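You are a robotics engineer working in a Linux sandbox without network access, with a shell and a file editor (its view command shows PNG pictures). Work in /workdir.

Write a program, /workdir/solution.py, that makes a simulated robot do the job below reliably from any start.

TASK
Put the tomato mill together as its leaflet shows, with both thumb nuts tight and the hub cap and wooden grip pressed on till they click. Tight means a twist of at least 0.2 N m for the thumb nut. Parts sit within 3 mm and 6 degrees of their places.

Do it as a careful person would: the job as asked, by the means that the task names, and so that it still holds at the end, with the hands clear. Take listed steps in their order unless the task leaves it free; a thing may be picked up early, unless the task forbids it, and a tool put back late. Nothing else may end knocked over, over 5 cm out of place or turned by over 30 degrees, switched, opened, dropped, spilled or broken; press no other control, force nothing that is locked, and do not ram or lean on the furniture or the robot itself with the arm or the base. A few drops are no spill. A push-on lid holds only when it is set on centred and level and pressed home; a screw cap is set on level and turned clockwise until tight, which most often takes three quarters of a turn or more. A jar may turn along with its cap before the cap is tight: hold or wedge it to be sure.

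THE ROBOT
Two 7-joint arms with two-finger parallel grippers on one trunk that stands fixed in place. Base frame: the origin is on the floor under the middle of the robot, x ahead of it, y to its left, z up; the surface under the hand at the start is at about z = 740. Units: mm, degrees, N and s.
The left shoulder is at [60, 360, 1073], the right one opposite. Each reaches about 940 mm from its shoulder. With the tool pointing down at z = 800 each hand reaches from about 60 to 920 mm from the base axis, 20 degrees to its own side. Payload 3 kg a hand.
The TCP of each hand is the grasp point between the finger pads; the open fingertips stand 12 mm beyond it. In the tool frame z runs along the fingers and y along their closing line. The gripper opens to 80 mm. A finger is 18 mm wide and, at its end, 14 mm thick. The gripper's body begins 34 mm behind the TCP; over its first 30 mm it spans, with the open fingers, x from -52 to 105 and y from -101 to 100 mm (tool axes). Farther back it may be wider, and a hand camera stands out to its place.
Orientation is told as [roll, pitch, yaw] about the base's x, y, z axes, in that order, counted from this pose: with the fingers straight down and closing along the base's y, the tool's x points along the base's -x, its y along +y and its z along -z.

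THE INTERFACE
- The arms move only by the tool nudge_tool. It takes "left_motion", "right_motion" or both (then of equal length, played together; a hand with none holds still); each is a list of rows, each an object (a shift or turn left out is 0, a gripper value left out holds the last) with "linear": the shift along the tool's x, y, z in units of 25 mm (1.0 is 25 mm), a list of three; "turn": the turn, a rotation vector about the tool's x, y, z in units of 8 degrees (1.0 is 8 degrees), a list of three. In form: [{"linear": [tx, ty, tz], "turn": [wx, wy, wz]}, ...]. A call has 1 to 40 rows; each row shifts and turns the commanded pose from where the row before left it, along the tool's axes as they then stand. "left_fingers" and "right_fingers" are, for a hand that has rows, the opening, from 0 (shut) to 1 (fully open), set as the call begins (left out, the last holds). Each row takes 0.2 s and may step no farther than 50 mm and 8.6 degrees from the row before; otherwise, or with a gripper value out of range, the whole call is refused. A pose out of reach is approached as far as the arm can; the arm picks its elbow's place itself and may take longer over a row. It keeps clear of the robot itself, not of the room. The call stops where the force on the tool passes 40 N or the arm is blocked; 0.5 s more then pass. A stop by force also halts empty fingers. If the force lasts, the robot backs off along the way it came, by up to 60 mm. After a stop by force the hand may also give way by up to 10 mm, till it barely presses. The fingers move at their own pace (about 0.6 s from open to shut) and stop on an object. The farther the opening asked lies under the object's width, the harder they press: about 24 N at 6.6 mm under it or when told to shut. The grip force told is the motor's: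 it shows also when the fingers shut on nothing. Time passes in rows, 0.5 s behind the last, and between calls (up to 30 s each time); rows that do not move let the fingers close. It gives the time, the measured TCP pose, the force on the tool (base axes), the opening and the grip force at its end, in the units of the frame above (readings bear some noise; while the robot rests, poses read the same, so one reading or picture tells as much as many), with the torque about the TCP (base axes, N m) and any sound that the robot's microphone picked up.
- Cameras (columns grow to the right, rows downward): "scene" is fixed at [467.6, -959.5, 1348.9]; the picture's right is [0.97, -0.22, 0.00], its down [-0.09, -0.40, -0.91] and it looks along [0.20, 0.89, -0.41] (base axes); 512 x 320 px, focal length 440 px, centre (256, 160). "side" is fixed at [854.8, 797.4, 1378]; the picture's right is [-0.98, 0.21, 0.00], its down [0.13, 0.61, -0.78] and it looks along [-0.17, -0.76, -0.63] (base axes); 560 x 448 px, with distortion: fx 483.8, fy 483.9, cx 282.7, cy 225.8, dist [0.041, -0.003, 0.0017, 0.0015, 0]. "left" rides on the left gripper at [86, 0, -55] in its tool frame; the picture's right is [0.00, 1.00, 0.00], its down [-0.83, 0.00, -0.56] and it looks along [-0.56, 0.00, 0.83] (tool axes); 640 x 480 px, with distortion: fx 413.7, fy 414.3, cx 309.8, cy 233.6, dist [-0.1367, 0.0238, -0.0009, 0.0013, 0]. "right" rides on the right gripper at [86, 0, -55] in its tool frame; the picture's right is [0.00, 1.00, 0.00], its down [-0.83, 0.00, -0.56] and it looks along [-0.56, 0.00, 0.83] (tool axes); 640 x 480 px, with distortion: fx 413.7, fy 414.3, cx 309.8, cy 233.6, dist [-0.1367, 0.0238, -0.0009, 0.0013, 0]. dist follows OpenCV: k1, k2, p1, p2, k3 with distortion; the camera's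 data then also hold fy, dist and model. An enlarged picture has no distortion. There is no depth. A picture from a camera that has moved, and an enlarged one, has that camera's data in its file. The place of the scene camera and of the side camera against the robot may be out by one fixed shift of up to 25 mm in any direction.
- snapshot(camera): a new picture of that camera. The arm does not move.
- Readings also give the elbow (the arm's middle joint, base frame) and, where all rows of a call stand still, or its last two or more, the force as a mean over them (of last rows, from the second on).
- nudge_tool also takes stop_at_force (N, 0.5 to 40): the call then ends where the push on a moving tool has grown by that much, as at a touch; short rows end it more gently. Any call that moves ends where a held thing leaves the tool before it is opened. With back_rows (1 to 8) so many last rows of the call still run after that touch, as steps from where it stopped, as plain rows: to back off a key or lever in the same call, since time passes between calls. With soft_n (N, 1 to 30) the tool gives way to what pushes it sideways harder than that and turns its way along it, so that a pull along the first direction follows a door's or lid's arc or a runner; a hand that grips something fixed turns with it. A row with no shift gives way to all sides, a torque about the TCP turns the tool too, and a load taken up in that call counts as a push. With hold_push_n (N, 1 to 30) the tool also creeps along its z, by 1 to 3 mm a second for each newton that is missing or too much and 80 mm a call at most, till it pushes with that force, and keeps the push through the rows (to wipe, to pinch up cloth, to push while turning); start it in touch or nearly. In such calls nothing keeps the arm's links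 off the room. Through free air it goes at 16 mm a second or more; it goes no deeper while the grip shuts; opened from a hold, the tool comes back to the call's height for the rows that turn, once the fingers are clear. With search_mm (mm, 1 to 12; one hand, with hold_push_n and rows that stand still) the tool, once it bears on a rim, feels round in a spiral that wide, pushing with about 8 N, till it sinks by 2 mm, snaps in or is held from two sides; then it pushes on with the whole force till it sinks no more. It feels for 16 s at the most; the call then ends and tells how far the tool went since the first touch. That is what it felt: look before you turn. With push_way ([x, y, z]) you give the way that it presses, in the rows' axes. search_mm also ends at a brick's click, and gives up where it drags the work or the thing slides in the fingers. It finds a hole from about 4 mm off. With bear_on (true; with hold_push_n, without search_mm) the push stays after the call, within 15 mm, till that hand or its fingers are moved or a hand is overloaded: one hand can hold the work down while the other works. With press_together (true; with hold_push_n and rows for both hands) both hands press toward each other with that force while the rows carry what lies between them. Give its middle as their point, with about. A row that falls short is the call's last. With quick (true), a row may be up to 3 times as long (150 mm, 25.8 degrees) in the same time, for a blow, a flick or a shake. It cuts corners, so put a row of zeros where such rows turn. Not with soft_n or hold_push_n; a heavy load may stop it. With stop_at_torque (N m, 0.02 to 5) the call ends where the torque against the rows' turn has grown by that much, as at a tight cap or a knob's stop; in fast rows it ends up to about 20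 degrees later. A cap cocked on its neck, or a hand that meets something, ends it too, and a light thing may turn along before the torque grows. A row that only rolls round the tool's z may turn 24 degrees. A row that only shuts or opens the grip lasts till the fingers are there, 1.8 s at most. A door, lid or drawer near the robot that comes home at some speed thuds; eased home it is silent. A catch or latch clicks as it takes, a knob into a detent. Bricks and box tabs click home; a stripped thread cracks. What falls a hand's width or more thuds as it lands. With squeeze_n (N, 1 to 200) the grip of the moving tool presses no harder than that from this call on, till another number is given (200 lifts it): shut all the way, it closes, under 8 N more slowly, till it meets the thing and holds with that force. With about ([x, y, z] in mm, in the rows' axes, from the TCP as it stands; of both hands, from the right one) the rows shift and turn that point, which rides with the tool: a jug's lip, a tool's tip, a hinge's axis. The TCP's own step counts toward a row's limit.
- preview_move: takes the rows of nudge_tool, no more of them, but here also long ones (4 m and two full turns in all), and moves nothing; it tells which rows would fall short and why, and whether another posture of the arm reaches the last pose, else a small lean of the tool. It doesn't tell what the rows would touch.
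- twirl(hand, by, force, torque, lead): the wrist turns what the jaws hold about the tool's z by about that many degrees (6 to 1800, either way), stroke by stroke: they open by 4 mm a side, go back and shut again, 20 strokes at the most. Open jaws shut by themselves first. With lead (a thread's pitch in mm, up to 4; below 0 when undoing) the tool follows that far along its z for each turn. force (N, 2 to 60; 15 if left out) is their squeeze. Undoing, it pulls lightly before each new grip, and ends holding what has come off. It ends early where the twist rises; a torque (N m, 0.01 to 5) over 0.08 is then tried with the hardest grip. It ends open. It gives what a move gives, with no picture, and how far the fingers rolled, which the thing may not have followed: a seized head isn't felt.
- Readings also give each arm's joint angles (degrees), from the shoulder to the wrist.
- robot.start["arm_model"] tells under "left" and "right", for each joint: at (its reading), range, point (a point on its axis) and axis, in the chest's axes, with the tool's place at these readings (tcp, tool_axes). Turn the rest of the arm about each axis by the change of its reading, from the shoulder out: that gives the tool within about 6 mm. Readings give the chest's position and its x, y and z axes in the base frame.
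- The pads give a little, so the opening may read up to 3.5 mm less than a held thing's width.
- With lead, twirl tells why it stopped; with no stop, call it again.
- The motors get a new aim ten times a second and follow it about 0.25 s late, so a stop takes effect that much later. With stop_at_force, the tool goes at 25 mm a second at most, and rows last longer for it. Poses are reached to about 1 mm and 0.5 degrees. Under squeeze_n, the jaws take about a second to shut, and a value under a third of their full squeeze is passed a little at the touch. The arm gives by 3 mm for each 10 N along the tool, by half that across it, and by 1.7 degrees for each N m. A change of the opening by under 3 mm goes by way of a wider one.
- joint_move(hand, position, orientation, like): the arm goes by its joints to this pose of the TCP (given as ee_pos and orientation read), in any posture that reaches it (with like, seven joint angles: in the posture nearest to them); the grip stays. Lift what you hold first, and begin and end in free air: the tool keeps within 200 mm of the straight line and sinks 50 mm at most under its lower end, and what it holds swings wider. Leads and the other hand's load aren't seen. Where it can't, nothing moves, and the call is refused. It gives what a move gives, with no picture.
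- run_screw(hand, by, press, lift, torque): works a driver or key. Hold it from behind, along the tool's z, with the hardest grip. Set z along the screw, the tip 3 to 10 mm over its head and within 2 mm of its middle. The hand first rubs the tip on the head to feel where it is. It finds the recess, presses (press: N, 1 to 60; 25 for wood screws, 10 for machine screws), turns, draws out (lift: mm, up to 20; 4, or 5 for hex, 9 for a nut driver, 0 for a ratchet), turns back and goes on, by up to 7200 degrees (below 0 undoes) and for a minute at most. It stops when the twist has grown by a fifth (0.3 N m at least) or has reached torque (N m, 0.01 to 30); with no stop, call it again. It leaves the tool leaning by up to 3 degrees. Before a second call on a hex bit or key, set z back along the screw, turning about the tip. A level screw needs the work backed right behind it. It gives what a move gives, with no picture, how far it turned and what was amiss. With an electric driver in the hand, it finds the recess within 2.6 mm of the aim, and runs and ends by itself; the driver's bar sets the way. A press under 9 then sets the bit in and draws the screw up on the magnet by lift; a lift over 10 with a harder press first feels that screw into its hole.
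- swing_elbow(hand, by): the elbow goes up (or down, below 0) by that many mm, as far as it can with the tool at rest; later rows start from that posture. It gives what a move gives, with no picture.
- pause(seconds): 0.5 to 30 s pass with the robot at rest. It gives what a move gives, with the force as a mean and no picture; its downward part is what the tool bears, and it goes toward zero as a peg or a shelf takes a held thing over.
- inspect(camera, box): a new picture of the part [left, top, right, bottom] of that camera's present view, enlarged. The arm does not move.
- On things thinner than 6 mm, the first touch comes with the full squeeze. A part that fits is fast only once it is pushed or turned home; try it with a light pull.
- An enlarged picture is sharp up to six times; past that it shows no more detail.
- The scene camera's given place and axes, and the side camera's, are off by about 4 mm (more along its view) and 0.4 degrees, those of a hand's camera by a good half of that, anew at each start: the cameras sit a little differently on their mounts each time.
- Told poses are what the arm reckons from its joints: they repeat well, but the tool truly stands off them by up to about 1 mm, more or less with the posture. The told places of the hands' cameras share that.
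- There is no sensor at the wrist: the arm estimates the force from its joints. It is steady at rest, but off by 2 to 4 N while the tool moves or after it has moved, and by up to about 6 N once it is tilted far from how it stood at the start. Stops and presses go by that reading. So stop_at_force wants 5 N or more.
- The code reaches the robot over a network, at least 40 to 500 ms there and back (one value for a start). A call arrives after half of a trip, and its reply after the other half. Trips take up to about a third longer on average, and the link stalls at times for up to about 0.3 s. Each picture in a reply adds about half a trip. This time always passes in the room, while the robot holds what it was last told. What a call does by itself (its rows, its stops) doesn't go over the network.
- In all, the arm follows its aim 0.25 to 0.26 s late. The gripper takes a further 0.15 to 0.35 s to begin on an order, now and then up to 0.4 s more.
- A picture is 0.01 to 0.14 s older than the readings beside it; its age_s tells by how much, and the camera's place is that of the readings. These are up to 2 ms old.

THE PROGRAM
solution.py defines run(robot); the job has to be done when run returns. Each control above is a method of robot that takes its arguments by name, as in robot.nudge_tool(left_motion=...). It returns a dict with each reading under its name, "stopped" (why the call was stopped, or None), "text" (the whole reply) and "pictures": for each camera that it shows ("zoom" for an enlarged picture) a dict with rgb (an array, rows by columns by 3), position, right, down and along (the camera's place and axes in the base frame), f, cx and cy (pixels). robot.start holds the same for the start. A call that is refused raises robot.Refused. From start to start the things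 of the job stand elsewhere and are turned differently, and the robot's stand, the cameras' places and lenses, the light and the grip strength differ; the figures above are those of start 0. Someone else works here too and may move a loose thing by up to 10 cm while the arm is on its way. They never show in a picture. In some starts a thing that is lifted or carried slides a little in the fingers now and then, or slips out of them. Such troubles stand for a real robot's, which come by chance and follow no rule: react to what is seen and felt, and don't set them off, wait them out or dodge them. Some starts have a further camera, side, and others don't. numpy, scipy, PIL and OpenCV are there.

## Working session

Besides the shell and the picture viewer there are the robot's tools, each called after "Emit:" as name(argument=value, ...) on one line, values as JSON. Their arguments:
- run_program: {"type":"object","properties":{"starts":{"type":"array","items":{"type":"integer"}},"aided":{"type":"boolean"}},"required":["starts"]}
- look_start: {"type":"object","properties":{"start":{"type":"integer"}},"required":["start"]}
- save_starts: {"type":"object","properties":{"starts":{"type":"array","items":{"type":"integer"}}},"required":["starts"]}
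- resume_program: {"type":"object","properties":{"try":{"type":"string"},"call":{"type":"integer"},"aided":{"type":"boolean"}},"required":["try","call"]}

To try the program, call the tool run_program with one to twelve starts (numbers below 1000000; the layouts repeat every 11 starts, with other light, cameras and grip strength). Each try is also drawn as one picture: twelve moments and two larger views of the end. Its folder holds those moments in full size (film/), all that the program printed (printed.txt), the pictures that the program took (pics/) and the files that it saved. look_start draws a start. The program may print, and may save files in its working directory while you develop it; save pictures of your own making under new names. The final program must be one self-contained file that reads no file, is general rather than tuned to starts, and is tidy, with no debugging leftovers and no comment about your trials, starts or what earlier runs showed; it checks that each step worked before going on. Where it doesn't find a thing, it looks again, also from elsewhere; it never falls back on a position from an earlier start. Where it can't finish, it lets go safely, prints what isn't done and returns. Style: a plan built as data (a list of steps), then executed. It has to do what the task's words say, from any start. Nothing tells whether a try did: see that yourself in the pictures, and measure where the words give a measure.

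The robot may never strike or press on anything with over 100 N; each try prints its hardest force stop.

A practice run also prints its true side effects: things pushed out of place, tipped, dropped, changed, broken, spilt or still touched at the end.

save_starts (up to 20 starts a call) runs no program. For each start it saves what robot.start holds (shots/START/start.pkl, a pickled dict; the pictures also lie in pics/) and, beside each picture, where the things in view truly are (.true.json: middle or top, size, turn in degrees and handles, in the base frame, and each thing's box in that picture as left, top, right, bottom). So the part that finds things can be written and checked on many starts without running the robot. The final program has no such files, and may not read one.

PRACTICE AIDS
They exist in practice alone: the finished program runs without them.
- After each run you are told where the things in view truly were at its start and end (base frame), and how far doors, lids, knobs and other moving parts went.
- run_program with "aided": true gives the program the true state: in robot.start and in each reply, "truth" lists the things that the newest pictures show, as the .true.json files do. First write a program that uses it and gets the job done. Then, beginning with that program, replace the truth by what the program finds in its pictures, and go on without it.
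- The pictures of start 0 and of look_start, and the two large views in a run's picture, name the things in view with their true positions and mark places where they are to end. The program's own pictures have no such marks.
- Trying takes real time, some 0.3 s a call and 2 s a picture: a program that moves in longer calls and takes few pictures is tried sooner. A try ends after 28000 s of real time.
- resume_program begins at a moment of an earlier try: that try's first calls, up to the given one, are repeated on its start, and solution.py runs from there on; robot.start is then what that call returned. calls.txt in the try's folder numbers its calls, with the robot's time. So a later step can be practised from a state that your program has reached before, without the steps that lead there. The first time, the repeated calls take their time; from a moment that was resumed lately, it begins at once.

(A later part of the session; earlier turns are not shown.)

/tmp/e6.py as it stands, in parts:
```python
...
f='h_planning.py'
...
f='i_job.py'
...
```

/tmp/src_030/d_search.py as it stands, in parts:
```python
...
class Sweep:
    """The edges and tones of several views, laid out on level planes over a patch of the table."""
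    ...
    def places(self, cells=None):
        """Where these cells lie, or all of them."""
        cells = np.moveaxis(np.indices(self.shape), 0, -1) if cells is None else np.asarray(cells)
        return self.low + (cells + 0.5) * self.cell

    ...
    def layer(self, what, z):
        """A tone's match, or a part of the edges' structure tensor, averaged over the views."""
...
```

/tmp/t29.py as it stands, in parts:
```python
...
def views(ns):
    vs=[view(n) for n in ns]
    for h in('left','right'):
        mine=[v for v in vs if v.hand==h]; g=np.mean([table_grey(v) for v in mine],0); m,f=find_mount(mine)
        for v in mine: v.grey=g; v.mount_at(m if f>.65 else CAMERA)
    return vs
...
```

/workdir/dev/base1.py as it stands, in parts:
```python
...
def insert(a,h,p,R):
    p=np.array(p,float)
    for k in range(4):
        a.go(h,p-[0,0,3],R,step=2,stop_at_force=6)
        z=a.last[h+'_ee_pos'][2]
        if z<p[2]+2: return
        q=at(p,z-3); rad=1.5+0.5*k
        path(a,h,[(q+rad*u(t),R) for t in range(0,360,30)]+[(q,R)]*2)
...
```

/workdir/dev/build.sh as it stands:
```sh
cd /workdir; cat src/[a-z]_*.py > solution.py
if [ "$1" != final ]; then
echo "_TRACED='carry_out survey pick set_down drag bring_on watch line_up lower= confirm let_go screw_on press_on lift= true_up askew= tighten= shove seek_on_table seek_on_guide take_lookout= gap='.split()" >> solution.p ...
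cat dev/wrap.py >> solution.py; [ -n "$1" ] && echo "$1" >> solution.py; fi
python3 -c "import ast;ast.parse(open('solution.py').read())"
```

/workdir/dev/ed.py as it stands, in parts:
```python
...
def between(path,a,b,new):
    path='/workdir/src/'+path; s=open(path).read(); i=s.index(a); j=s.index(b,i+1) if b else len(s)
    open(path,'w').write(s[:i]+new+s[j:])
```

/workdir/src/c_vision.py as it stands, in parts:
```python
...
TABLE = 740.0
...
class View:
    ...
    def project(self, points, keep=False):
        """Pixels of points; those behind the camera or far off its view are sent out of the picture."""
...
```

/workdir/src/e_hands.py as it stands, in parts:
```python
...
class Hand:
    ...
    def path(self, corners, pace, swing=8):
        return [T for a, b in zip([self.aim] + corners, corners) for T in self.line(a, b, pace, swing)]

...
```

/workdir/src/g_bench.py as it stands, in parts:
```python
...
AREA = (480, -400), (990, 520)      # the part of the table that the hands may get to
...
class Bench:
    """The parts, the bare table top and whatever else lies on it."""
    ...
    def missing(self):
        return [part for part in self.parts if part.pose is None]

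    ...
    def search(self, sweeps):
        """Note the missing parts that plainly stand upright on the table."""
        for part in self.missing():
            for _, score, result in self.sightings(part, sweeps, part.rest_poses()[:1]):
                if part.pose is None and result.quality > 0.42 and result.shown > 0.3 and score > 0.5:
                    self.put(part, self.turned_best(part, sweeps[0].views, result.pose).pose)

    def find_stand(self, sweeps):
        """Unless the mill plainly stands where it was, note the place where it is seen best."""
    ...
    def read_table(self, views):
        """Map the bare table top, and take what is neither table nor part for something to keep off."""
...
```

```bash
cd /workdir; ls -la runs | tail -16; ls -la runs/034_start40 runs/034_start40/pics; cat runs/034_start40/printed.txt runs/034_start40/calls.txt; free -m; ps aux --sort=-rss | head -8 | cut -c1-200; (dmesg 2>/dev/null | tail -5); cat /sys/fs/cgroup/memory.events /sys/fs/cgroup/memory.max /sys/fs/cgroup/memory.peak 2>/dev/null; df -h /workdir /tmp | cat; du -sh runs
```

```text
drwxr-xr-x  4 agent agent 4096 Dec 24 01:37 030_start28
drwxr-xr-x  4 agent agent 4096 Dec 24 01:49 030_start29
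drwxr-xr-x  4 agent agent 4096 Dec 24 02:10 031_start29
drwxr-xr-x  4 agent agent 4096 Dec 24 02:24 032_start29
drwxr-xr-x  4 agent agent 4096 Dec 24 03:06 033_start29
drwxr-xr-x  4 agent agent 4096 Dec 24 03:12 034_start30
drwxr-xr-x  4 agent agent 4096 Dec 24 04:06 034_start31
drwxr-xr-x  4 agent agent 4096 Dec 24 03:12 034_start32
drwxr-xr-x  4 agent agent 4096 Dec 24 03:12 034_start33
drwxr-xr-x  4 agent agent 4096 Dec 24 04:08 034_start34
drwxr-xr-x  4 agent agent 4096 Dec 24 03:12 034_start35
drwxr-xr-x  4 agent agent 4096 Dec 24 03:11 034_start36
drwxr-xr-x  4 agent agent 4096 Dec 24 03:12 034_start37
drwxr-xr-x  4 agent agent 4096 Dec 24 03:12 034_start38
drwxr-xr-x  4 agent agent 4096 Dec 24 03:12 034_start39
drwxr-xr-x  4 agent agent 4096 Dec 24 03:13 034_start40
runs/034_start40:
total 1224
drwxr-xr-x  4 agent agent    4096 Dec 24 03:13 .
drwxr-xr-x 93 agent agent    4096 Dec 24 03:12 ..
-rw-r--r--  1 agent agent     207 Jan  1  1970 calls.txt
drwxr-xr-x  2 agent agent    4096 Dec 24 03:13 film
-rw-r--r--  1 agent agent 1102501 Jan  1  1970 film.png
drwxr-xr-x  2 agent agent    4096 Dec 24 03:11 pics
-rw-r--r--  1 agent agent       0 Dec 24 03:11 printed.txt
-rw-r--r--  1 agent agent  122936 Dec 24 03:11 solution.py

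runs/034_start40/pics:
total 3372
drwxr-xr-x 2 agent agent   4096 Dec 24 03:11 .
drwxr-xr-x 4 agent agent   4096 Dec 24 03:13 ..
-rw-r--r-- 1 agent agent    271 Jan  1  1970 000_left.json
-rw-r--r-- 1 agent agent 433031 Jan  1  1970 000_left.png
-rw-r--r-- 1 agent agent    274 Jan  1  1970 000_right.json
-rw-r--r-- 1 agent agent 482513 Jan  1  1970 000_right.png
-rw-r--r-- 1 agent agent    197 Jan  1  1970 000_scene.json
-rw-r--r-- 1 agent agent 213234 Jan  1  1970 000_scene.png
-rw-r--r-- 1 agent agent    272 Jan  1  1970 000_side.json
-rw-r--r-- 1 agent agent 429571 Jan  1  1970 000_side.png
-rw-r--r-- 1 agent agent    274 Jan  1  1970 003_left.json
-rw-r--r-- 1 agent agent 431067 Jan  1  1970 003_left.png
-rw-r--r-- 1 agent agent    273 Jan  1  1970 005_left.json
-rw-r--r-- 1 agent agent 437836 Jan  1  1970 005_left.png
-rw-r--r-- 1 agent agent    273 Jan  1  1970 009_right.json
-rw-r--r-- 1 agent agent 487126 Jan  1  1970 009_right.png
-rw-r--r-- 1 agent agent    273 Jan  1  1970 012_right.json
-rw-r--r-- 1 agent agent 483649 Jan  1  1970 012_right.png
1 1.6 s nudge_tool
2 3.0 s nudge_tool
3 3.1 s snapshot
4 5.0 s nudge_tool
5 5.1 s snapshot
6 7.3 s nudge_tool
7 9.9 s nudge_tool
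8 10.0 s snapshot
9 11.9 s nudge_tool
10 12.0 s snapshot
11 31.6 s nudge_tool
               total        used        free      shared  buff/cache   available
Mem:            3984         350        3670          13         175        3633
Swap:              0           0           0
USER       PID %CPU %MEM    VSZ   RSS TTY      STAT START   TIME COMMAND
root         1  0.3  0.3  67736 15156 ?        S<Ll Dec23   4:32 /process_api --firecracker-init --addr 0.0.0.0:2024 --max-ws-buffer-size 32768 --block-local-connections --log-vsock-port 5002 --contro
agent     2075  0.0  0.1   7112  4204 ?        R    04:09   0:00 ps aux --sort=-rss
agent     2066  0.0  0.0   6216  3444 ?        S    04:09   0:00 bash /dev/fd/3
agent      445  0.0  0.0   6216  3424 ?        Ss   Dec23   0:01 bash /dev/fd/3
agent     2077  0.0  0.0   7696  3308 ?        S    04:09   0:00 cut -c1-200
agent     2076  0.0  0.0   7696  3276 ?        S    04:09   0:00 head -8
Filesystem      Size  Used Avail Use% Mounted on
/dev/vda        252G  4.4G   77G   6% /
/dev/vda        252G  4.4G   77G   6% /
2.7G	runs
```

```bash
cd /workdir; export OMP_NUM_THREADS=1 OPENBLAS_NUM_THREADS=1; cat src/d_search.py; cat > /tmp/mem.py <<'E'
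import resource,time
rss=lambda t:print(t,resource.getrusage(resource.RUSAGE_SELF).ru_maxrss//1024,'MB',round(time.process_time(),1),'s')
rss('start')
import sys; sys.path.insert(0,'/tmp')
import t29
from t29 import *
rss('import')
t29.D='/workdir/runs/034_start40/pics/'
ns=[f.split('/')[-1][:-4] for f in sorted(glob.glob(t29.D+'*.png')) if '/000_' not in f]; print(ns)
vs=views(ns); rss('views')
b=Bench(); sweeps=[Sweep(vs,*AREA,c) for c in (1.5,3)]; rss('sweeps')
b.search(sweeps); rss('search'); print([p.kind for p in b.missing()])
b.read_table(vs); rss('table'); b.find_stand(sweeps); rss('stand')
E
python3 /tmp/mem.py
```

```text
# ---------------------------------------------------------------- searching the table


class Sweep:
    """The edges and tones of several views, laid out on level planes over a patch of the table."""

    def __init__(self, views, low, high, cell):
        self.views, self.cell, self.low = views, cell, np.array(low, float)
        self.knots = np.ceil((np.array(high) - low) / (8 * cell)).astype(int)
        self.shape = tuple(8 * self.knots)
        self.cache = {}

    def places(self, cells=None):
        """Where these cells lie, or all of them."""
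        cells = np.moveaxis(np.indices(self.shape), 0, -1) if cells is None else np.asarray(cells)
        return self.low + (cells + 0.5) * self.cell

    def warps(self, z):
        """For each view, the pixels of the plane's cells and whether it shows them."""
        if ("warps", z) not in self.cache:
            knots = self.places(8 * np.moveaxis(np.indices(self.knots), 0, -1) + 3.5)
            points = np.dstack([knots, np.full(self.knots, TABLE + z)])
            warps = []
            for view in self.views:
                spots = cv2.resize(view.project(points).astype(np.float32), self.shape[::-1])
                shown = cv2.remap(view.free, spots, None, cv2.INTER_NEAREST)
                shown[:4], shown[-4:], shown[:, :4], shown[:, -4:] = 0, 0, 0, 0
                warps.append((view, spots, cv2.erode(shown, None).astype(np.float32)))
            self.cache["warps", z] = [w for w in warps if w[2].any()]
        return self.cache["warps", z]

    def layer(self, what, z):
        """A tone's match, or a part of the edges' structure tensor, averaged over the views."""
        z = 3 * round(z / 3)
        if (what, z) not in self.cache:
            names = (what,) if what in TONES and what != "wire" else ("straight", "slant", "wire")
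            totals, count = np.zeros((len(names), *self.shape), np.float32), 1e-3
            for view, spots, shown in self.warps(z):
                colours = view.sample(spots)
                if len(names) == 1:
                    totals += shown * view.tone(colours, what)
                else:
                    gx, gy = (cv2.Sobel(np.log(colours + 25), -1, i, 1 - i, scale=1 / 8) for i in (0, 1))
                    xx, xy, yy = dots(gx, gx), dots(gx, gy), dots(gy, gy)
                    hue = np.log((colours[..., 0] + 6) / (colours[..., 2] + 6) * view.grey[2] / view.grey[0])
                    grey = np.exp(-(hue / 0.25) ** 2)
                    totals += np.array([xx - yy, 2 * xy, (xx + yy) * grey]) * (shown / (xx + yy + 0.003))
                count = count + shown
            self.cache.update({(name, z): total / count for name, total in zip(names, totals)})
        return self.cache[what, z]

    def add(self, score, what, point, factor):
        """Add to each cell's score what the layer shows at this offset from it."""
        (i, j), (n, m) = np.round(point[:2] / self.cell).astype(int), self.shape
        part = self.layer(what, point[2])[max(i, 0):max(n + min(i, 0), 0), max(j, 0):max(m + min(j, 0), 0)]
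        score[max(-i, 0):max(-i, 0) + len(part), max(-j, 0):max(-j, 0) + part.shape[1]] += part * float(factor)

    def cover(self, points):
        """The cells within the points' hull, seen from above."""
        cells = np.round((points[:, :2] - self.low) / self.cell - 0.5).astype(np.int32)
        return cv2.fillConvexPoly(np.zeros(self.shape, np.uint8), cv2.convexHull(cells[:, ::-1].copy()), 1) > 0

    def guesses(self, shape, rest, period, doubt, count):
        """The likeliest poses of a shape that lies as in rest, turned by up to period; doubt lowers a cell's score."""
        rest = nudged(rest, -apply(rest, shape.middle) * (1, 1, 0))
        eye = apply(inverse(rest), (0.1, 0.2, 1e4))
        points, ways = shape.outline(eye)
        keep = ~shape.hides(points, eye) & (np.abs(ways @ rest[2, :3]) < 0.8) & (points @ rest[2, :3] < 60)
        keep = np.flatnonzero(keep)[::keep.sum() // 60 + 1]
        points, ways = apply(rest, points[keep]), np.angle((ways[keep] @ rest[:3, :3].T) @ (1, 1j, 0))
        skin = np.flatnonzero(shape.skin @ rest[2, :3] < 60)
        skin = skin[::len(skin) // 25 + 1]
        best, angles = np.full(self.shape, -1, np.float32), np.zeros(self.shape)
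        step = np.degrees(2 * self.cell / np.linalg.norm(points[:, :2], axis=1).max())
        for angle in np.linspace(0, period, int(period / step) + 1, endpoint=False):
            T = pose((0, 0, -TABLE), (0, 0, angle))
            score = np.zeros(self.shape, np.float32)
            for point, twice in zip(apply(T, points), 2 * (ways + np.radians(angle))):
                self.add(score, "straight", point, -np.cos(twice) / len(points))
                self.add(score, "slant", point, -np.sin(twice) / len(points))
            for point, tone in zip(apply(T @ rest, shape.skin[skin]), shape.tones[skin]):
                self.add(score, tone, point, 0.5 / len(skin))
            angles[score > best] = angle
            best = np.maximum(best, score)
        best -= doubt
        tops = np.argwhere((best == ndimage.maximum_filter(best, int(14 / self.cell))) & (best > 0.25))
        tops = tops[np.argsort(-best[tuple(tops.T)])[:count]]
        return [(float(best[i, j]), pose((*self.places((i, j)), 0), (0, 0, angles[i, j])) @ rest) for i, j in tops]


def table_grey(view):
    """The table's colour in a view of it."""
    points = np.array([(x, y, TABLE) for x in range(560, 900, 12) for y in range(-300, 420, 12)])
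    spots = view.project(points)
    return np.median(view.sample(spots[view.within(spots)]), 0)
start 10 MB 0.0 s
import 104 MB 1.6 s
['003_left', '005_left', '009_right', '012_right']
views 145 MB 2.1 s
sweeps 145 MB 2.1 s
search 498 MB 18.7 s
[]
table 498 MB 18.7 s
stand 498 MB 19.0 s
```

```bash
cd /workdir; export OMP_NUM_THREADS=1 OPENBLAS_NUM_THREADS=1; cat >> /tmp/mem.py <<'E'
print(len(sweeps[0].cache),len(sweeps[1].cache)); import hashlib; print(hashlib.md5(np.round([p.pose for p in b.parts],3).tobytes()+b.clutter.tobytes()).hexdigest())
E
python3 /tmp/mem.py | tail -2; python3 - <<'E'
exec(open('dev/ed.py').read())
between('d_search.py','''        if ("warps", z) not in self.cache:''','''    def layer(self, what, z):''','''        knots = self.places(8 * np.moveaxis(np.indices(self.knots), 0, -1) + 3.5)
        points = np.dstack([knots, np.full(self.knots, TABLE + z)])
        for view in self.views:
            spots = cv2.resize(view.project(points).astype(np.float32), self.shape[::-1])
            shown = cv2.remap(view.free, spots, None, cv2.INTER_NEAREST)
            shown[:4], shown[-4:], shown[:, :4], shown[:, -4:] = 0, 0, 0, 0
            if (shown := cv2.erode(shown, None)).any():
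                yield view, spots, shown.astype(np.float32)

''')
E
python3 /tmp/mem.py
```

```text
125 65
b63508de504127758eec33f7f5d3bc70
start 10 MB 0.0 s
import 104 MB 1.3 s
['003_left', '005_left', '009_right', '012_right']
views 146 MB 1.8 s
sweeps 146 MB 1.8 s
search 270 MB 18.9 s
[]
table 270 MB 19.0 s
stand 278 MB 19.2 s
106 48
b63508de504127758eec33f7f5d3bc70
```

```bash
cd /workdir; sh dev/build.sh final; wc solution.py; diff /tmp/final_v2.py solution.py; python3 -c "import ast;ast.parse(open('solution.py').read())"; free -m; ps aux --sort=-rss | head -8
```

```text
  2312  15100 122767 solution.py
588,598c588,595
<         if ("warps", z) not in self.cache:
<             knots = self.places(8 * np.moveaxis(np.indices(self.knots), 0, -1) + 3.5)
<             points = np.dstack([knots, np.full(self.knots, TABLE + z)])
<             warps = []
<             for view in self.views:
<                 spots = cv2.resize(view.project(points).astype(np.float32), self.shape[::-1])
<                 shown = cv2.remap(view.free, spots, None, cv2.INTER_NEAREST)
<                 shown[:4], shown[-4:], shown[:, :4], shown[:, -4:] = 0, 0, 0, 0
<                 warps.append((view, spots, cv2.erode(shown, None).astype(np.float32)))
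<             self.cache["warps", z] = [w for w in warps if w[2].any()]
<         return self.cache["warps", z]
---
>         knots = self.places(8 * np.moveaxis(np.indices(self.knots), 0, -1) + 3.5)
>         points = np.dstack([knots, np.full(self.knots, TABLE + z)])
>         for view in self.views:
>             spots = cv2.resize(view.project(points).astype(np.float32), self.shape[::-1])
>             shown = cv2.remap(view.free, spots, None, cv2.INTER_NEAREST)
>             shown[:4], shown[-4:], shown[:, :4], shown[:, -4:] = 0, 0, 0, 0
>             if (shown := cv2.erode(shown, None)).any():
>                 yield view, spots, shown.astype(np.float32)
               total        used        free      shared  buff/cache   available
Mem:            3984         377        3492          13         342        3606
Swap:              0           0           0
USER       PID %CPU %MEM    VSZ   RSS TTY      STAT START   TIME COMMAND
root         1  0.3  0.3  67740 15176 ?        S<Ll Dec23   4:32 /process_api --firecracker-init --addr 0.0.0.0:2024 --max-ws-buffer-size 32768 --block-local-connections --log-vsock-port 5002 --control-vsock-port 5001 --listen-vsock-port 2024 --tcp-readiness-only --auth-required
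agent     2222  0.0  0.1   7112  4224 ?        R    04:11   0:00 ps aux --sort=-rss
agent      445  0.0  0.0   6216  3680 ?        Ss   Dec23   0:01 bash /dev/fd/3
agent     2211  0.0  0.0   6216  3444 ?        S    04:11   0:00 bash /dev/fd/3
agent     2223  0.0  0.0   7696  3280 ?        S    04:11   0:00 head -8
agent     2212  0.0  0.0   5956  2956 ?        S    04:11   0:00 bash /dev/fd/3
```

Emit:
run_program(starts=[41,42,43,44,45,46,47,48,49,50])

```text
start 41: the program ran to its end; ended at 1203 s after 538 calls; force stops 0; side effects: none; picture: runs/035_start41/film.png
truly, at the start (base frame, mm): mill stand middle [820.0, 111.0, 828.0], turned -96.0 degrees; catch cup middle [710.0, 285.0, 766.0], turned -96.0 degrees; mill bowl middle [847.0, 330.0, 765.0], turned -97.0 degrees; sieve disc middle [886.0, -63.0, 750.0], turned -89.0 degrees; paddle spindle middle [785.0, -74.0, 791.0], turned -96.0 degrees; steel spring middle [690.0, -152.0, 760.0], turned -124.0 degrees; bridge bar middle [694.0, 130.0, 746.0], turned -93.0 degrees; spacer sleeve middle [627.0, 251.0, 751.0], turned -65.0 degrees; spacer sleeve middle [621.0, 212.0, 751.0], turned -98.0 degrees; crank arm middle [616.0, -50.0, 754.0], turned -106.0 degrees; thumb nut middle [600.0, 77.0, 747.0], turned 14.0 degrees; thumb nut middle [677.0, -33.0, 747.0], turned 29.0 degrees; hub cap middle [753.0, -171.0, 747.0], turned -68.0 degrees; wooden grip middle [859.0, -165.0, 758.0], turned -66.0 degrees; drying rod middle [810.0, -249.0, 758.0], turned -90.0 degrees; drying rod middle [810.0, -276.0, 758.0], turned -90.0 degrees
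truly, at the end (base frame, mm): mill stand middle [780.0, 125.0, 828.0], turned -98.0 degrees; catch cup middle [779.0, 125.0, 784.0], turned -105.0 degrees; mill bowl middle [780.0, 124.0, 843.0], turned -98.0 degrees; sieve disc middle [781.0, 124.0, 831.0], turned -142.0 degrees; paddle spindle middle [779.0, 127.0, 875.0], turned -97.0 degrees; steel spring middle [781.0, 123.0, 868.0], turned -176.0 degrees; bridge bar middle [780.0, 124.0, 896.0], turned -98.0 degrees; spacer sleeve middle [790.0, 202.0, 879.0], turned -56.0 degrees; spacer sleeve middle [769.0, 47.0, 879.0], turned -76.0 degrees; crank arm middle [777.0, 100.0, 919.0], turned -98.0 degrees; thumb nut middle [769.0, 47.0, 909.0], turned -4.0 degrees; thumb nut middle [790.0, 202.0, 909.0], turned -35.0 degrees; hub cap middle [780.0, 124.0, 925.0], turned -77.0 degrees; wooden grip middle [773.0, 75.0, 935.0], turned -75.0 degrees; notched rail middle [650.0, -530.0, 751.0], turned -90.0 degrees
nut: resists a twist of 0.32 N m
nut: resists a twist of 0.31 N m
The mill is put together.

start 42: the program ran to its end; ended at 1499 s after 634 calls; force stops 0; side effects: none; picture: runs/035_start42/film.png
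truly, at the start (base frame, mm): mill stand middle [805.0, 110.0, 828.0], turned -95.0 degrees; catch cup middle [726.0, 316.0, 766.0], turned -100.0 degrees; mill bowl middle [887.0, 345.0, 765.0], turned -90.0 degrees; sieve disc middle [877.0, -62.0, 750.0], turned -88.0 degrees; paddle spindle middle [755.0, -62.0, 791.0], turned -85.0 degrees; steel spring middle [790.0, -170.0, 760.0], turned -78.0 degrees; bridge bar middle [696.0, 86.0, 746.0], turned -83.0 degrees; spacer sleeve middle [603.0, 178.0, 751.0], turned -104.0 degrees; spacer sleeve middle [661.0, 218.0, 751.0], turned -80.0 degrees; crank arm middle [665.0, -84.0, 754.0], turned -97.0 degrees; thumb nut middle [637.0, 71.0, 747.0], turned -8.0 degrees; thumb nut middle [583.0, 64.0, 747.0], turned -9.0 degrees; hub cap middle [718.0, -175.0, 747.0], turned -99.0 degrees; wooden grip middle [884.0, -166.0, 758.0], turned -118.0 degrees; drying rod middle [810.0, -222.0, 758.0], turned -90.0 degrees; drying rod middle [810.0, -249.0, 758.0], turned -90.0 degrees
truly, at the end (base frame, mm): mill stand middle [772.0, 115.0, 828.0], turned -95.0 degrees; catch cup middle [772.0, 115.0, 784.0], turned -104.0 degrees; mill bowl middle [771.0, 116.0, 843.0], turned -95.0 degrees; sieve disc middle [772.0, 116.0, 831.0], turned -154.0 degrees; paddle spindle middle [770.0, 119.0, 875.0], turned -97.0 degrees; steel spring middle [772.0, 115.0, 868.0], turned -99.0 degrees; bridge bar middle [772.0, 116.0, 896.0], turned -95.0 degrees; spacer sleeve middle [778.0, 193.0, 879.0], turned -108.0 degrees; spacer sleeve middle [765.0, 38.0, 879.0], turned -86.0 degrees; crank arm middle [770.0, 92.0, 919.0], turned -95.0 degrees; thumb nut middle [778.0, 193.0, 909.0], turned -87.0 degrees; thumb nut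 middle [765.0, 38.0, 909.0], turned -48.0 degrees; hub cap middle [772.0, 115.0, 925.0], turned -104.0 degrees; wooden grip middle [767.0, 67.0, 935.0], turned -93.0 degrees; notched rail middle [650.0, -530.0, 751.0], turned -90.0 degrees
spring: the spring can't be seen where last found
bridge: the bridge doesn't go home
nut: resists a twist of 0.33 N m
nut: resists a twist of 0.35 N m
The mill is put together.

start 43: the program ran to its end; ended at 1480 s after 574 calls; force stops 0; side effects: none; picture: runs/035_start43/film.png
truly, at the start (base frame, mm): mill stand middle [819.0, 110.0, 828.0], turned -83.0 degrees; catch cup middle [682.0, 345.0, 766.0], turned -72.0 degrees; mill bowl middle [854.0, 343.0, 765.0], turned -98.0 degrees; sieve disc middle [875.0, -70.0, 750.0], turned -98.0 degrees; paddle spindle middle [771.0, -82.0, 791.0], turned -81.0 degrees; steel spring middle [901.0, -179.0, 760.0], turned -82.0 degrees; bridge bar middle [717.0, 94.0, 746.0], turned -90.0 degrees; spacer sleeve middle [704.0, 224.0, 751.0], turned -114.0 degrees; spacer sleeve middle [641.0, 94.0, 751.0], turned -122.0 degrees; crank arm middle [661.0, -100.0, 754.0], turned -57.0 degrees; thumb nut middle [591.0, 104.0, 747.0], turned -3.0 degrees; thumb nut middle [600.0, 40.0, 747.0], turned -12.0 degrees; hub cap middle [617.0, -33.0, 747.0], turned -109.0 degrees; wooden grip middle [821.0, -158.0, 758.0], turned -91.0 degrees; drying rod middle [810.0, -249.0, 758.0], turned -90.0 degrees; drying rod middle [810.0, -276.0, 758.0], turned -90.0 degrees
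truly, at the end (base frame, mm): mill stand middle [758.0, 118.0, 828.0], turned -84.0 degrees; catch cup middle [758.0, 118.0, 784.0], turned -82.0 degrees; mill bowl middle [759.0, 118.0, 843.0], turned -84.0 degrees; sieve disc middle [759.0, 117.0, 831.0], turned -170.0 degrees; paddle spindle middle [756.0, 120.0, 875.0], turned -86.0 degrees; steel spring middle [759.0, 116.0, 868.0], turned -139.0 degrees; bridge bar middle [758.0, 118.0, 896.0], turned -85.0 degrees; spacer sleeve middle [766.0, 41.0, 879.0], turned -139.0 degrees; spacer sleeve middle [751.0, 195.0, 879.0], turned 154.0 degrees; crank arm middle [760.0, 93.0, 919.0], turned -85.0 degrees; thumb nut middle [766.0, 40.0, 909.0], turned -25.0 degrees; thumb nut middle [751.0, 196.0, 909.0], turned -63.0 degrees; hub cap middle [759.0, 117.0, 925.0], turned -104.0 degrees; wooden grip middle [762.0, 68.0, 935.0], turned -130.0 degrees; notched rail middle [650.0, -530.0, 751.0], turned -90.0 degrees
stand: the bridge can't be seen where last found
nut: resists a twist of 0.36 N m
nut: resists a twist of 0.36 N m
The mill is put together.

start 44: the program ran to its end; ended at 1518 s after 780 calls; force stops 0; side effects: none; picture: runs/035_start44/film.png
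truly, at the start (base frame, mm): mill stand middle [819.0, 119.0, 828.0], turned -89.0 degrees; catch cup middle [705.0, 332.0, 766.0], turned -82.0 degrees; mill bowl middle [860.0, 332.0, 765.0], turned -90.0 degrees; sieve disc middle [878.0, -37.0, 750.0], turned -85.0 degrees; paddle spindle middle [768.0, -77.0, 791.0], turned -83.0 degrees; steel spring middle [789.0, -148.0, 760.0], turned -71.0 degrees; bridge bar middle [700.0, 154.0, 746.0], turned -98.0 degrees; spacer sleeve middle [580.0, 129.0, 751.0], turned -86.0 degrees; spacer sleeve middle [604.0, 188.0, 751.0], turned -55.0 degrees; crank arm middle [672.0, -78.0, 754.0], turned -56.0 degrees; thumb nut middle [628.0, 68.0, 747.0], turned -33.0 degrees; thumb nut middle [709.0, 14.0, 747.0], turned -19.0 degrees; hub cap middle [719.0, -163.0, 747.0], turned -124.0 degrees; wooden grip middle [876.0, -149.0, 758.0], turned -91.0 degrees; drying rod middle [810.0, -222.0, 758.0], turned -90.0 degrees; drying rod middle [810.0, -249.0, 758.0], turned -90.0 degrees
truly, at the end (base frame, mm): mill stand middle [775.0, 134.0, 828.0], turned -87.0 degrees; catch cup middle [776.0, 133.0, 784.0], turned -81.0 degrees; mill bowl middle [776.0, 134.0, 843.0], turned -87.0 degrees; sieve disc middle [776.0, 133.0, 831.0], turned -113.0 degrees; paddle spindle middle [779.0, 133.0, 875.0], turned 153.0 degrees; steel spring middle [775.0, 133.0, 868.0], turned -70.0 degrees; bridge bar middle [775.0, 134.0, 896.0], turned -88.0 degrees; spacer sleeve middle [778.0, 56.0, 879.0], turned -84.0 degrees; spacer sleeve middle [771.0, 212.0, 879.0], turned -52.0 degrees; crank arm middle [776.0, 110.0, 919.0], turned -87.0 degrees; thumb nut middle [779.0, 56.0, 909.0], turned -89.0 degrees; thumb nut middle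 [771.0, 212.0, 909.0], turned -120.0 degrees; hub cap middle [775.0, 133.0, 925.0], turned -120.0 degrees; wooden grip middle [778.0, 84.0, 935.0], turned -150.0 degrees; notched rail middle [650.0, -530.0, 751.0], turned -90.0 degrees
bridge: the bridge doesn't go home
nut: resists a twist of 0.20 N m
nut: resists a twist of 0.32 N m
The mill is put together.

start 45: the program ran to its end; ended at 1472 s after 635 calls; force stops 0; side effects: none; picture: runs/035_start45/film.png
truly, at the start (base frame, mm): mill stand middle [819.0, 120.0, 828.0], turned -83.0 degrees; catch cup middle [683.0, 332.0, 766.0], turned -67.0 degrees; mill bowl middle [839.0, 340.0, 765.0], turned -89.0 degrees; sieve disc middle [891.0, -71.0, 750.0], turned -90.0 degrees; paddle spindle middle [764.0, -62.0, 791.0], turned -78.0 degrees; steel spring middle [795.0, -175.0, 760.0], turned -118.0 degrees; bridge bar middle [709.0, 152.0, 746.0], turned -89.0 degrees; spacer sleeve middle [656.0, 250.0, 751.0], turned -107.0 degrees; spacer sleeve middle [666.0, 122.0, 751.0], turned -105.0 degrees; crank arm middle [674.0, -63.0, 754.0], turned -121.0 degrees; thumb nut middle [637.0, 75.0, 747.0], turned -11.0 degrees; thumb nut middle [693.0, 15.0, 747.0], turned -19.0 degrees; hub cap middle [600.0, -73.0, 747.0], turned -52.0 degrees; wooden grip middle [881.0, -151.0, 758.0], turned -123.0 degrees; drying rod middle [810.0, -249.0, 758.0], turned -90.0 degrees; drying rod middle [810.0, -222.0, 758.0], turned -90.0 degrees
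truly, at the end (base frame, mm): mill stand middle [767.0, 126.0, 828.0], turned -84.0 degrees; catch cup middle [768.0, 126.0, 784.0], turned -77.0 degrees; mill bowl middle [767.0, 127.0, 843.0], turned -85.0 degrees; sieve disc middle [767.0, 126.0, 831.0], turned -101.0 degrees; paddle spindle middle [772.0, 126.0, 875.0], turned 153.0 degrees; steel spring middle [768.0, 126.0, 868.0], turned -129.0 degrees; bridge bar middle [767.0, 126.0, 896.0], turned -85.0 degrees; spacer sleeve middle [774.0, 49.0, 879.0], turned -102.0 degrees; spacer sleeve middle [759.0, 203.0, 879.0], turned -49.0 degrees; crank arm middle [769.0, 102.0, 919.0], turned -85.0 degrees; thumb nut middle [775.0, 49.0, 909.0], turned -91.0 degrees; thumb nut middle [759.0, 204.0, 909.0], turned -144.0 degrees; hub cap middle [767.0, 125.0, 925.0], turned -47.0 degrees; wooden grip middle [771.0, 77.0, 935.0], turned -112.0 degrees; notched rail middle [650.0, -530.0, 751.0], turned -90.0 degrees
bowl: the bowl can't be seen where last found
sieve: the fingers met something on their way to the sieve
nut: resists a twist of 0.32 N m
nut: resists a twist of 0.35 N m
crank: the crank slipped out of the fingers
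The mill is put together.

start 46: the program ran to its end; ended at 1410 s after 690 calls; force stops 0; side effects: none; picture: runs/035_start46/film.png
truly, at the start (base frame, mm): mill stand middle [812.0, 108.0, 828.0], turned -92.0 degrees; catch cup middle [707.0, 293.0, 766.0], turned -86.0 degrees; mill bowl middle [848.0, 329.0, 765.0], turned -82.0 degrees; sieve disc middle [890.0, -61.0, 750.0], turned -65.0 degrees; paddle spindle middle [778.0, -58.0, 791.0], turned -77.0 degrees; steel spring middle [813.0, -141.0, 760.0], turned -94.0 degrees; bridge bar middle [684.0, 114.0, 746.0], turned -90.0 degrees; spacer sleeve middle [582.0, 158.0, 751.0], turned -112.0 degrees; spacer sleeve middle [638.0, 131.0, 751.0], turned -107.0 degrees; crank arm middle [695.0, -45.0, 754.0], turned -109.0 degrees; thumb nut middle [627.0, 81.0, 747.0], turned -5.0 degrees; thumb nut middle [599.0, 16.0, 747.0], turned -23.0 degrees; hub cap middle [686.0, -118.0, 747.0], turned -97.0 degrees; wooden grip middle [872.0, -173.0, 758.0], turned -89.0 degrees; drying rod middle [810.0, -222.0, 758.0], turned -90.0 degrees; drying rod middle [810.0, -249.0, 758.0], turned -90.0 degrees
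truly, at the end (base frame, mm): mill stand middle [769.0, 113.0, 828.0], turned -90.0 degrees; catch cup middle [770.0, 113.0, 784.0], turned -86.0 degrees; mill bowl middle [770.0, 114.0, 843.0], turned -90.0 degrees; sieve disc middle [770.0, 113.0, 831.0], turned -125.0 degrees; paddle spindle middle [768.0, 117.0, 875.0], turned -92.0 degrees; steel spring middle [770.0, 113.0, 868.0], turned -97.0 degrees; bridge bar middle [770.0, 113.0, 896.0], turned -90.0 degrees; spacer sleeve middle [769.0, 36.0, 879.0], turned -113.0 degrees; spacer sleeve middle [769.0, 192.0, 879.0], turned -167.0 degrees; crank arm middle [770.0, 90.0, 919.0], turned -91.0 degrees; thumb nut middle [769.0, 191.0, 909.0], turned -64.0 degrees; thumb nut middle [770.0, 35.0, 909.0], turned -59.0 degrees; hub cap middle [770.0, 113.0, 925.0], turned -95.0 degrees; wooden grip middle [769.0, 64.0, 935.0], turned -163.0 degrees; notched rail middle [650.0, -530.0, 751.0], turned -90.0 degrees
stand: the bridge can't be seen where last found
nut: resists a twist of 0.34 N m
nut: resists a twist of 0.27 N m
The mill is put together.

start 47: the program ran to its end; ended at 1366 s after 703 calls; force stops 0; side effects: none; picture: runs/035_start47/film.png
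truly, at the start (base frame, mm): mill stand middle [802.0, 122.0, 828.0], turned -88.0 degrees; catch cup middle [660.0, 292.0, 766.0], turned -74.0 degrees; mill bowl middle [885.0, 350.0, 765.0], turned -92.0 degrees; sieve disc middle [876.0, -67.0, 750.0], turned -79.0 degrees; paddle spindle middle [763.0, -89.0, 791.0], turned -90.0 degrees; steel spring middle [744.0, -20.0, 760.0], turned -65.0 degrees; bridge bar middle [704.0, 102.0, 746.0], turned -91.0 degrees; spacer sleeve middle [662.0, 179.0, 751.0], turned -93.0 degrees; spacer sleeve middle [760.0, 253.0, 751.0], turned -70.0 degrees; crank arm middle [652.0, -83.0, 754.0], turned -86.0 degrees; thumb nut middle [648.0, 94.0, 747.0], turned -14.0 degrees; thumb nut middle [653.0, 33.0, 747.0], turned 5.0 degrees; hub cap middle [740.0, -164.0, 747.0], turned -63.0 degrees; wooden grip middle [894.0, -177.0, 758.0], turned -66.0 degrees; drying rod middle [810.0, -222.0, 758.0], turned -90.0 degrees; drying rod middle [810.0, -249.0, 758.0], turned -90.0 degrees
truly, at the end (base frame, mm): mill stand middle [768.0, 126.0, 828.0], turned -87.0 degrees; catch cup middle [768.0, 127.0, 784.0], turned -86.0 degrees; mill bowl middle [769.0, 126.0, 843.0], turned -87.0 degrees; sieve disc middle [769.0, 125.0, 831.0], turned -71.0 degrees; paddle spindle middle [767.0, 122.0, 875.0], turned 35.0 degrees; steel spring middle [769.0, 126.0, 868.0], turned -105.0 degrees; bridge bar middle [769.0, 126.0, 896.0], turned -87.0 degrees; spacer sleeve middle [773.0, 48.0, 879.0], turned -104.0 degrees; spacer sleeve middle [765.0, 204.0, 879.0], turned -54.0 degrees; crank arm middle [770.0, 102.0, 919.0], turned -87.0 degrees; thumb nut middle [764.0, 204.0, 909.0], turned -91.0 degrees; thumb nut middle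 [772.0, 48.0, 909.0], turned -111.0 degrees; hub cap middle [769.0, 125.0, 925.0], turned -62.0 degrees; wooden grip middle [772.0, 76.0, 935.0], turned -63.0 degrees; notched rail middle [650.0, -530.0, 751.0], turned -90.0 degrees
bowl: the bowl can't be seen where last found
sieve: the sieve slipped out of the fingers
nut: resists a twist of 0.32 N m
nut: resists a twist of 0.34 N m
The mill is put together.

start 48: the program ran to its end; ended at 1295 s after 571 calls; force stops 0; side effects: none; picture: runs/035_start48/film.png
truly, at the start (base frame, mm): mill stand middle [814.0, 118.0, 828.0], turned -99.0 degrees; catch cup middle [671.0, 270.0, 766.0], turned -94.0 degrees; mill bowl middle [871.0, 346.0, 765.0], turned -85.0 degrees; sieve disc middle [867.0, -64.0, 750.0], turned -86.0 degrees; paddle spindle middle [763.0, -85.0, 791.0], turned -97.0 degrees; steel spring middle [811.0, -169.0, 760.0], turned -75.0 degrees; bridge bar middle [694.0, 91.0, 746.0], turned -94.0 degrees; spacer sleeve middle [571.0, 131.0, 751.0], turned -90.0 degrees; spacer sleeve middle [629.0, 166.0, 751.0], turned -69.0 degrees; crank arm middle [662.0, -79.0, 754.0], turned -88.0 degrees; thumb nut middle [606.0, 67.0, 747.0], turned 23.0 degrees; thumb nut middle [632.0, -13.0, 747.0], turned -6.0 degrees; hub cap middle [657.0, -160.0, 747.0], turned -59.0 degrees; wooden grip middle [880.0, -153.0, 758.0], turned -72.0 degrees; drying rod middle [810.0, -222.0, 758.0], turned -90.0 degrees; drying rod middle [810.0, -249.0, 758.0], turned -90.0 degrees
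truly, at the end (base frame, mm): mill stand middle [787.0, 126.0, 828.0], turned -98.0 degrees; catch cup middle [787.0, 126.0, 784.0], turned -103.0 degrees; mill bowl middle [788.0, 125.0, 843.0], turned -98.0 degrees; sieve disc middle [787.0, 125.0, 831.0], turned -38.0 degrees; paddle spindle middle [786.0, 129.0, 875.0], turned -99.0 degrees; steel spring middle [788.0, 124.0, 868.0], turned -116.0 degrees; bridge bar middle [787.0, 126.0, 896.0], turned -98.0 degrees; spacer sleeve middle [799.0, 202.0, 879.0], turned -83.0 degrees; spacer sleeve middle [776.0, 48.0, 879.0], turned -50.0 degrees; crank arm middle [784.0, 102.0, 919.0], turned -98.0 degrees; thumb nut middle [798.0, 203.0, 909.0], turned -18.0 degrees; thumb nut middle [776.0, 48.0, 909.0], turned -25.0 degrees; hub cap middle [788.0, 125.0, 925.0], turned -52.0 degrees; wooden grip middle [780.0, 77.0, 935.0], turned -129.0 degrees; notched rail middle [650.0, -530.0, 751.0], turned -90.0 degrees
bridge: the bridge slipped out of the fingers
nut: resists a twist of 0.32 N m
nut: resists a twist of 0.33 N m
grip: the grip slipped out of the fingers
The mill is put together.

start 49: the program ran to its end; ended at 1361 s after 589 calls; force stops 0; side effects: none; picture: runs/035_start49/film.png
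truly, at the start (base frame, mm): mill stand middle [801.0, 99.0, 828.0], turned -93.0 degrees; catch cup middle [693.0, 340.0, 766.0], turned -108.0 degrees; mill bowl middle [877.0, 344.0, 765.0], turned -95.0 degrees; sieve disc middle [893.0, -89.0, 750.0], turned -79.0 degrees; paddle spindle middle [776.0, -67.0, 791.0], turned -90.0 degrees; steel spring middle [689.0, -164.0, 760.0], turned -99.0 degrees; bridge bar middle [698.0, 87.0, 746.0], turned -87.0 degrees; spacer sleeve middle [686.0, 207.0, 751.0], turned -97.0 degrees; spacer sleeve middle [625.0, 214.0, 751.0], turned -114.0 degrees; crank arm middle [597.0, -31.0, 754.0], turned -94.0 degrees; thumb nut middle [628.0, 71.0, 747.0], turned -8.0 degrees; thumb nut middle [593.0, 132.0, 747.0], turned -34.0 degrees; hub cap middle [608.0, -132.0, 747.0], turned -90.0 degrees; wooden grip middle [786.0, -136.0, 758.0], turned -117.0 degrees; drying rod middle [810.0, -249.0, 758.0], turned -90.0 degrees; drying rod middle [810.0, -276.0, 758.0], turned -90.0 degrees
truly, at the end (base frame, mm): mill stand middle [765.0, 104.0, 828.0], turned -93.0 degrees; catch cup middle [765.0, 104.0, 784.0], turned -111.0 degrees; mill bowl middle [766.0, 104.0, 843.0], turned -93.0 degrees; sieve disc middle [766.0, 103.0, 831.0], turned -113.0 degrees; paddle spindle middle [770.0, 104.0, 875.0], turned 147.0 degrees; steel spring middle [766.0, 103.0, 868.0], turned -105.0 degrees; bridge bar middle [765.0, 104.0, 896.0], turned -94.0 degrees; spacer sleeve middle [770.0, 181.0, 879.0], turned -99.0 degrees; spacer sleeve middle [760.0, 27.0, 879.0], turned -120.0 degrees; crank arm middle [764.0, 80.0, 919.0], turned -95.0 degrees; thumb nut middle [770.0, 182.0, 909.0], turned -41.0 degrees; thumb nut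 middle [760.0, 26.0, 909.0], turned -64.0 degrees; hub cap middle [766.0, 104.0, 925.0], turned -111.0 degrees; wooden grip middle [762.0, 55.0, 935.0], turned -135.0 degrees; notched rail middle [650.0, -530.0, 751.0], turned -90.0 degrees
spindle: the cap can't be seen where last found
nut: resists a twist of 0.30 N m
nut: resists a twist of 0.34 N m
The mill is put together.

start 50: the program ran to its end; ended at 1394 s after 691 calls; force stops 0; side effects: none; picture: runs/035_start50/film.png
truly, at the start (base frame, mm): mill stand middle [824.0, 111.0, 828.0], turned -100.0 degrees; catch cup middle [668.0, 322.0, 766.0], turned -65.0 degrees; mill bowl middle [843.0, 345.0, 765.0], turned -86.0 degrees; sieve disc middle [872.0, -63.0, 750.0], turned -96.0 degrees; paddle spindle middle [767.0, -56.0, 791.0], turned -79.0 degrees; steel spring middle [801.0, -148.0, 760.0], turned -88.0 degrees; bridge bar middle [701.0, 97.0, 746.0], turned -88.0 degrees; spacer sleeve middle [631.0, 227.0, 751.0], turned -74.0 degrees; spacer sleeve middle [619.0, 172.0, 751.0], turned -74.0 degrees; crank arm middle [658.0, -82.0, 754.0], turned -75.0 degrees; thumb nut middle [595.0, 99.0, 747.0], turned 5.0 degrees; thumb nut middle [603.0, 26.0, 747.0], turned 7.0 degrees; hub cap middle [707.0, -181.0, 747.0], turned -100.0 degrees; wooden grip middle [869.0, -162.0, 758.0], turned -107.0 degrees
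truly, at the end (base frame, mm): mill stand middle [786.0, 123.0, 828.0], turned -98.0 degrees; catch cup middle [786.0, 123.0, 784.0], turned -73.0 degrees; mill bowl middle [787.0, 123.0, 843.0], turned -98.0 degrees; sieve disc middle [787.0, 123.0, 831.0], turned -148.0 degrees; paddle spindle middle [785.0, 120.0, 875.0], turned 22.0 degrees; steel spring middle [787.0, 123.0, 868.0], turned -142.0 degrees; bridge bar middle [787.0, 123.0, 896.0], turned -98.0 degrees; spacer sleeve middle [797.0, 201.0, 879.0], turned -67.0 degrees; spacer sleeve middle [774.0, 46.0, 879.0], turned -82.0 degrees; crank arm middle [783.0, 100.0, 919.0], turned -99.0 degrees; thumb nut middle [798.0, 200.0, 909.0], turned -29.0 degrees; thumb nut middle [775.0, 46.0, 909.0], turned -12.0 degrees; hub cap middle [787.0, 123.0, 925.0], turned -108.0 degrees; wooden grip middle [779.0, 75.0, 935.0], turned -115.0 degrees; notched rail middle [650.0, -530.0, 751.0], turned -90.0 degrees
nut: resists a twist of 0.31 N m
nut: resists a twist of 0.31 N m
grip: the grip can't be seen where last found
The mill is put together.
```

```bash
cd /workdir; cp solution.py /tmp/final_v3.py; ls runs/035_start44; grep -n "def tighten" -A75 solution.py; grep -n "TIGHT\|def screw\|def run_down" solution.py
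```

```text
calls.txt
film
film.png
pics
printed.txt
solution.py
2228:    def tighten(self, tool):
2229-        """Twist a nut with the hardest grip, degree by degree; tells the most torque that it resists.
2230-
2231-        The readings are offset and grainy, so their means are compared. The pads hold best against the
2232-        nut's corners and slip in between, so the twist goes on over several of those.
2233-        """
2234-        hand, felt, most = self.left, [], 0
2235-        hand.move([tool], 4)
2236-        idle = np.mean([hand.twist(0) for _ in range(8)])
2237-        hand.fingers(0)
2238-        while abs(hand.width - NUT) < 3 and len(felt) < 64 and most < TIGHT + 0.1:
2239-            felt.append(hand.twist(1) - idle)
2240-            most = max(most, sum(felt[-4:]) / 4)
2241-        hand.fingers(NUT + SPARE)
2242-        return most
2243-
2244-    def true_up(self, step):
2245-        hand, part = self.left, self.bench.fitted(step.kind)
2246-        place = lambda: tool_pose(apply(self.bench.mill, step.at), heading(self.bench.mill[:3, 0]) + step.line - 90)
2247-        self.park(self.right)
2248-        self.travel(hand, raised(place(), 45), step.width + SPARE + 6)
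2249-        hand.move([raised(place(), 45)])
2250-        turn, tool = self.askew(part), place()
2251-        hand.move([raised(tool, 30)], 8)
2252-        if not hand.feel(tool, 8, 3):
2253-            hand.fingers(0)
2254-            if abs(hand.width - step.width) < 2:
2255-                part.pose = nudged(part.pose, turn=-turn * Z)
2256-            hand.fingers(step.width + SPARE)
2257-        hand.move([raised(tool, 45)], 10)
2258-        if abs(self.askew(part)) > 5:
2259-            raise Trouble(f"the {part.kind} doesn't stay straight")
2260-
2261-    def askew(self, part):
2262-        """By how many degrees a part on the mill is seen to be turned from where it belongs."""
2263-        view = self.look(self.left, part.points())
2264-        result = self.bench.refit(self.bench.stand, [view])
2265-        if result.edges < 0.28:
2266-            raise Trouble("the mill can't be seen where last found")
2267-        self.bench.put(self.bench.stand, result.pose)
2268-        self.refit_rider(part, view)
2269-        return wrap(self.turn_on_mill(part.pose), part.period)
2270-
2271-    # ------------------------------------------------------------ carrying the plan out
2272-
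2273-    def clear_hands(self):
2274-        """Put what the hands hold on the table; a part that is stuck on the mill is left there."""
2275-        if not self.right.held:
2276-            self.park(self.right)
2277-        for hand in self.hands:
2278-            if hand.held and self.lift(hand):
2279-                self.park(self.other(hand))
2280-                self.set_down(hand, self.free_spot(hand))
2281-            elif hand.held:
2282-                self.let_go(hand)
2283-
2284-    def carry_out(self, step):
2285-        """Do a step, taking stock anew after each trouble; tells whether it got done."""
2286-        for attempt in range(TRIES):
2287-            try:
2288-                if attempt or self.bench.table is None:
2289-                    self.clear_hands()
2290-                    self.survey(step)
2291-                if self.bench.stand.pose is None or self.bench.table is None:
2292-                    raise Trouble("the stand can't be found")
2293-                getattr(self, step.action)(step)
2294-                return True
2295-            except self.troubles as trouble:
2296-                print(f"{step.kind}: {trouble}")
2297-        return False
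2298-
2299-    def finish(self):
2300-        """Leave the hands empty and clear of the table."""
2301-        for action in (self.clear_hands, lambda: self.park(self.right), lambda: self.park(self.left)):
2302-            try:
2303-                action()
1582:TIGHT = 0.2         # N m
2193:    def screw_on(self, step):
2214:    def run_down(self, seat, height):
2219:            reply = hand.call("twirl", hand=hand.name, by=1800, force=25, torque=TIGHT + 0.15, lead=PITCH)
2223:                    if (torque := self.tighten(tool_pose(seat + 15 * Z, yaw))) >= TIGHT:
2238:        while abs(hand.width - NUT) < 3 and len(felt) < 64 and most < TIGHT + 0.1:
```

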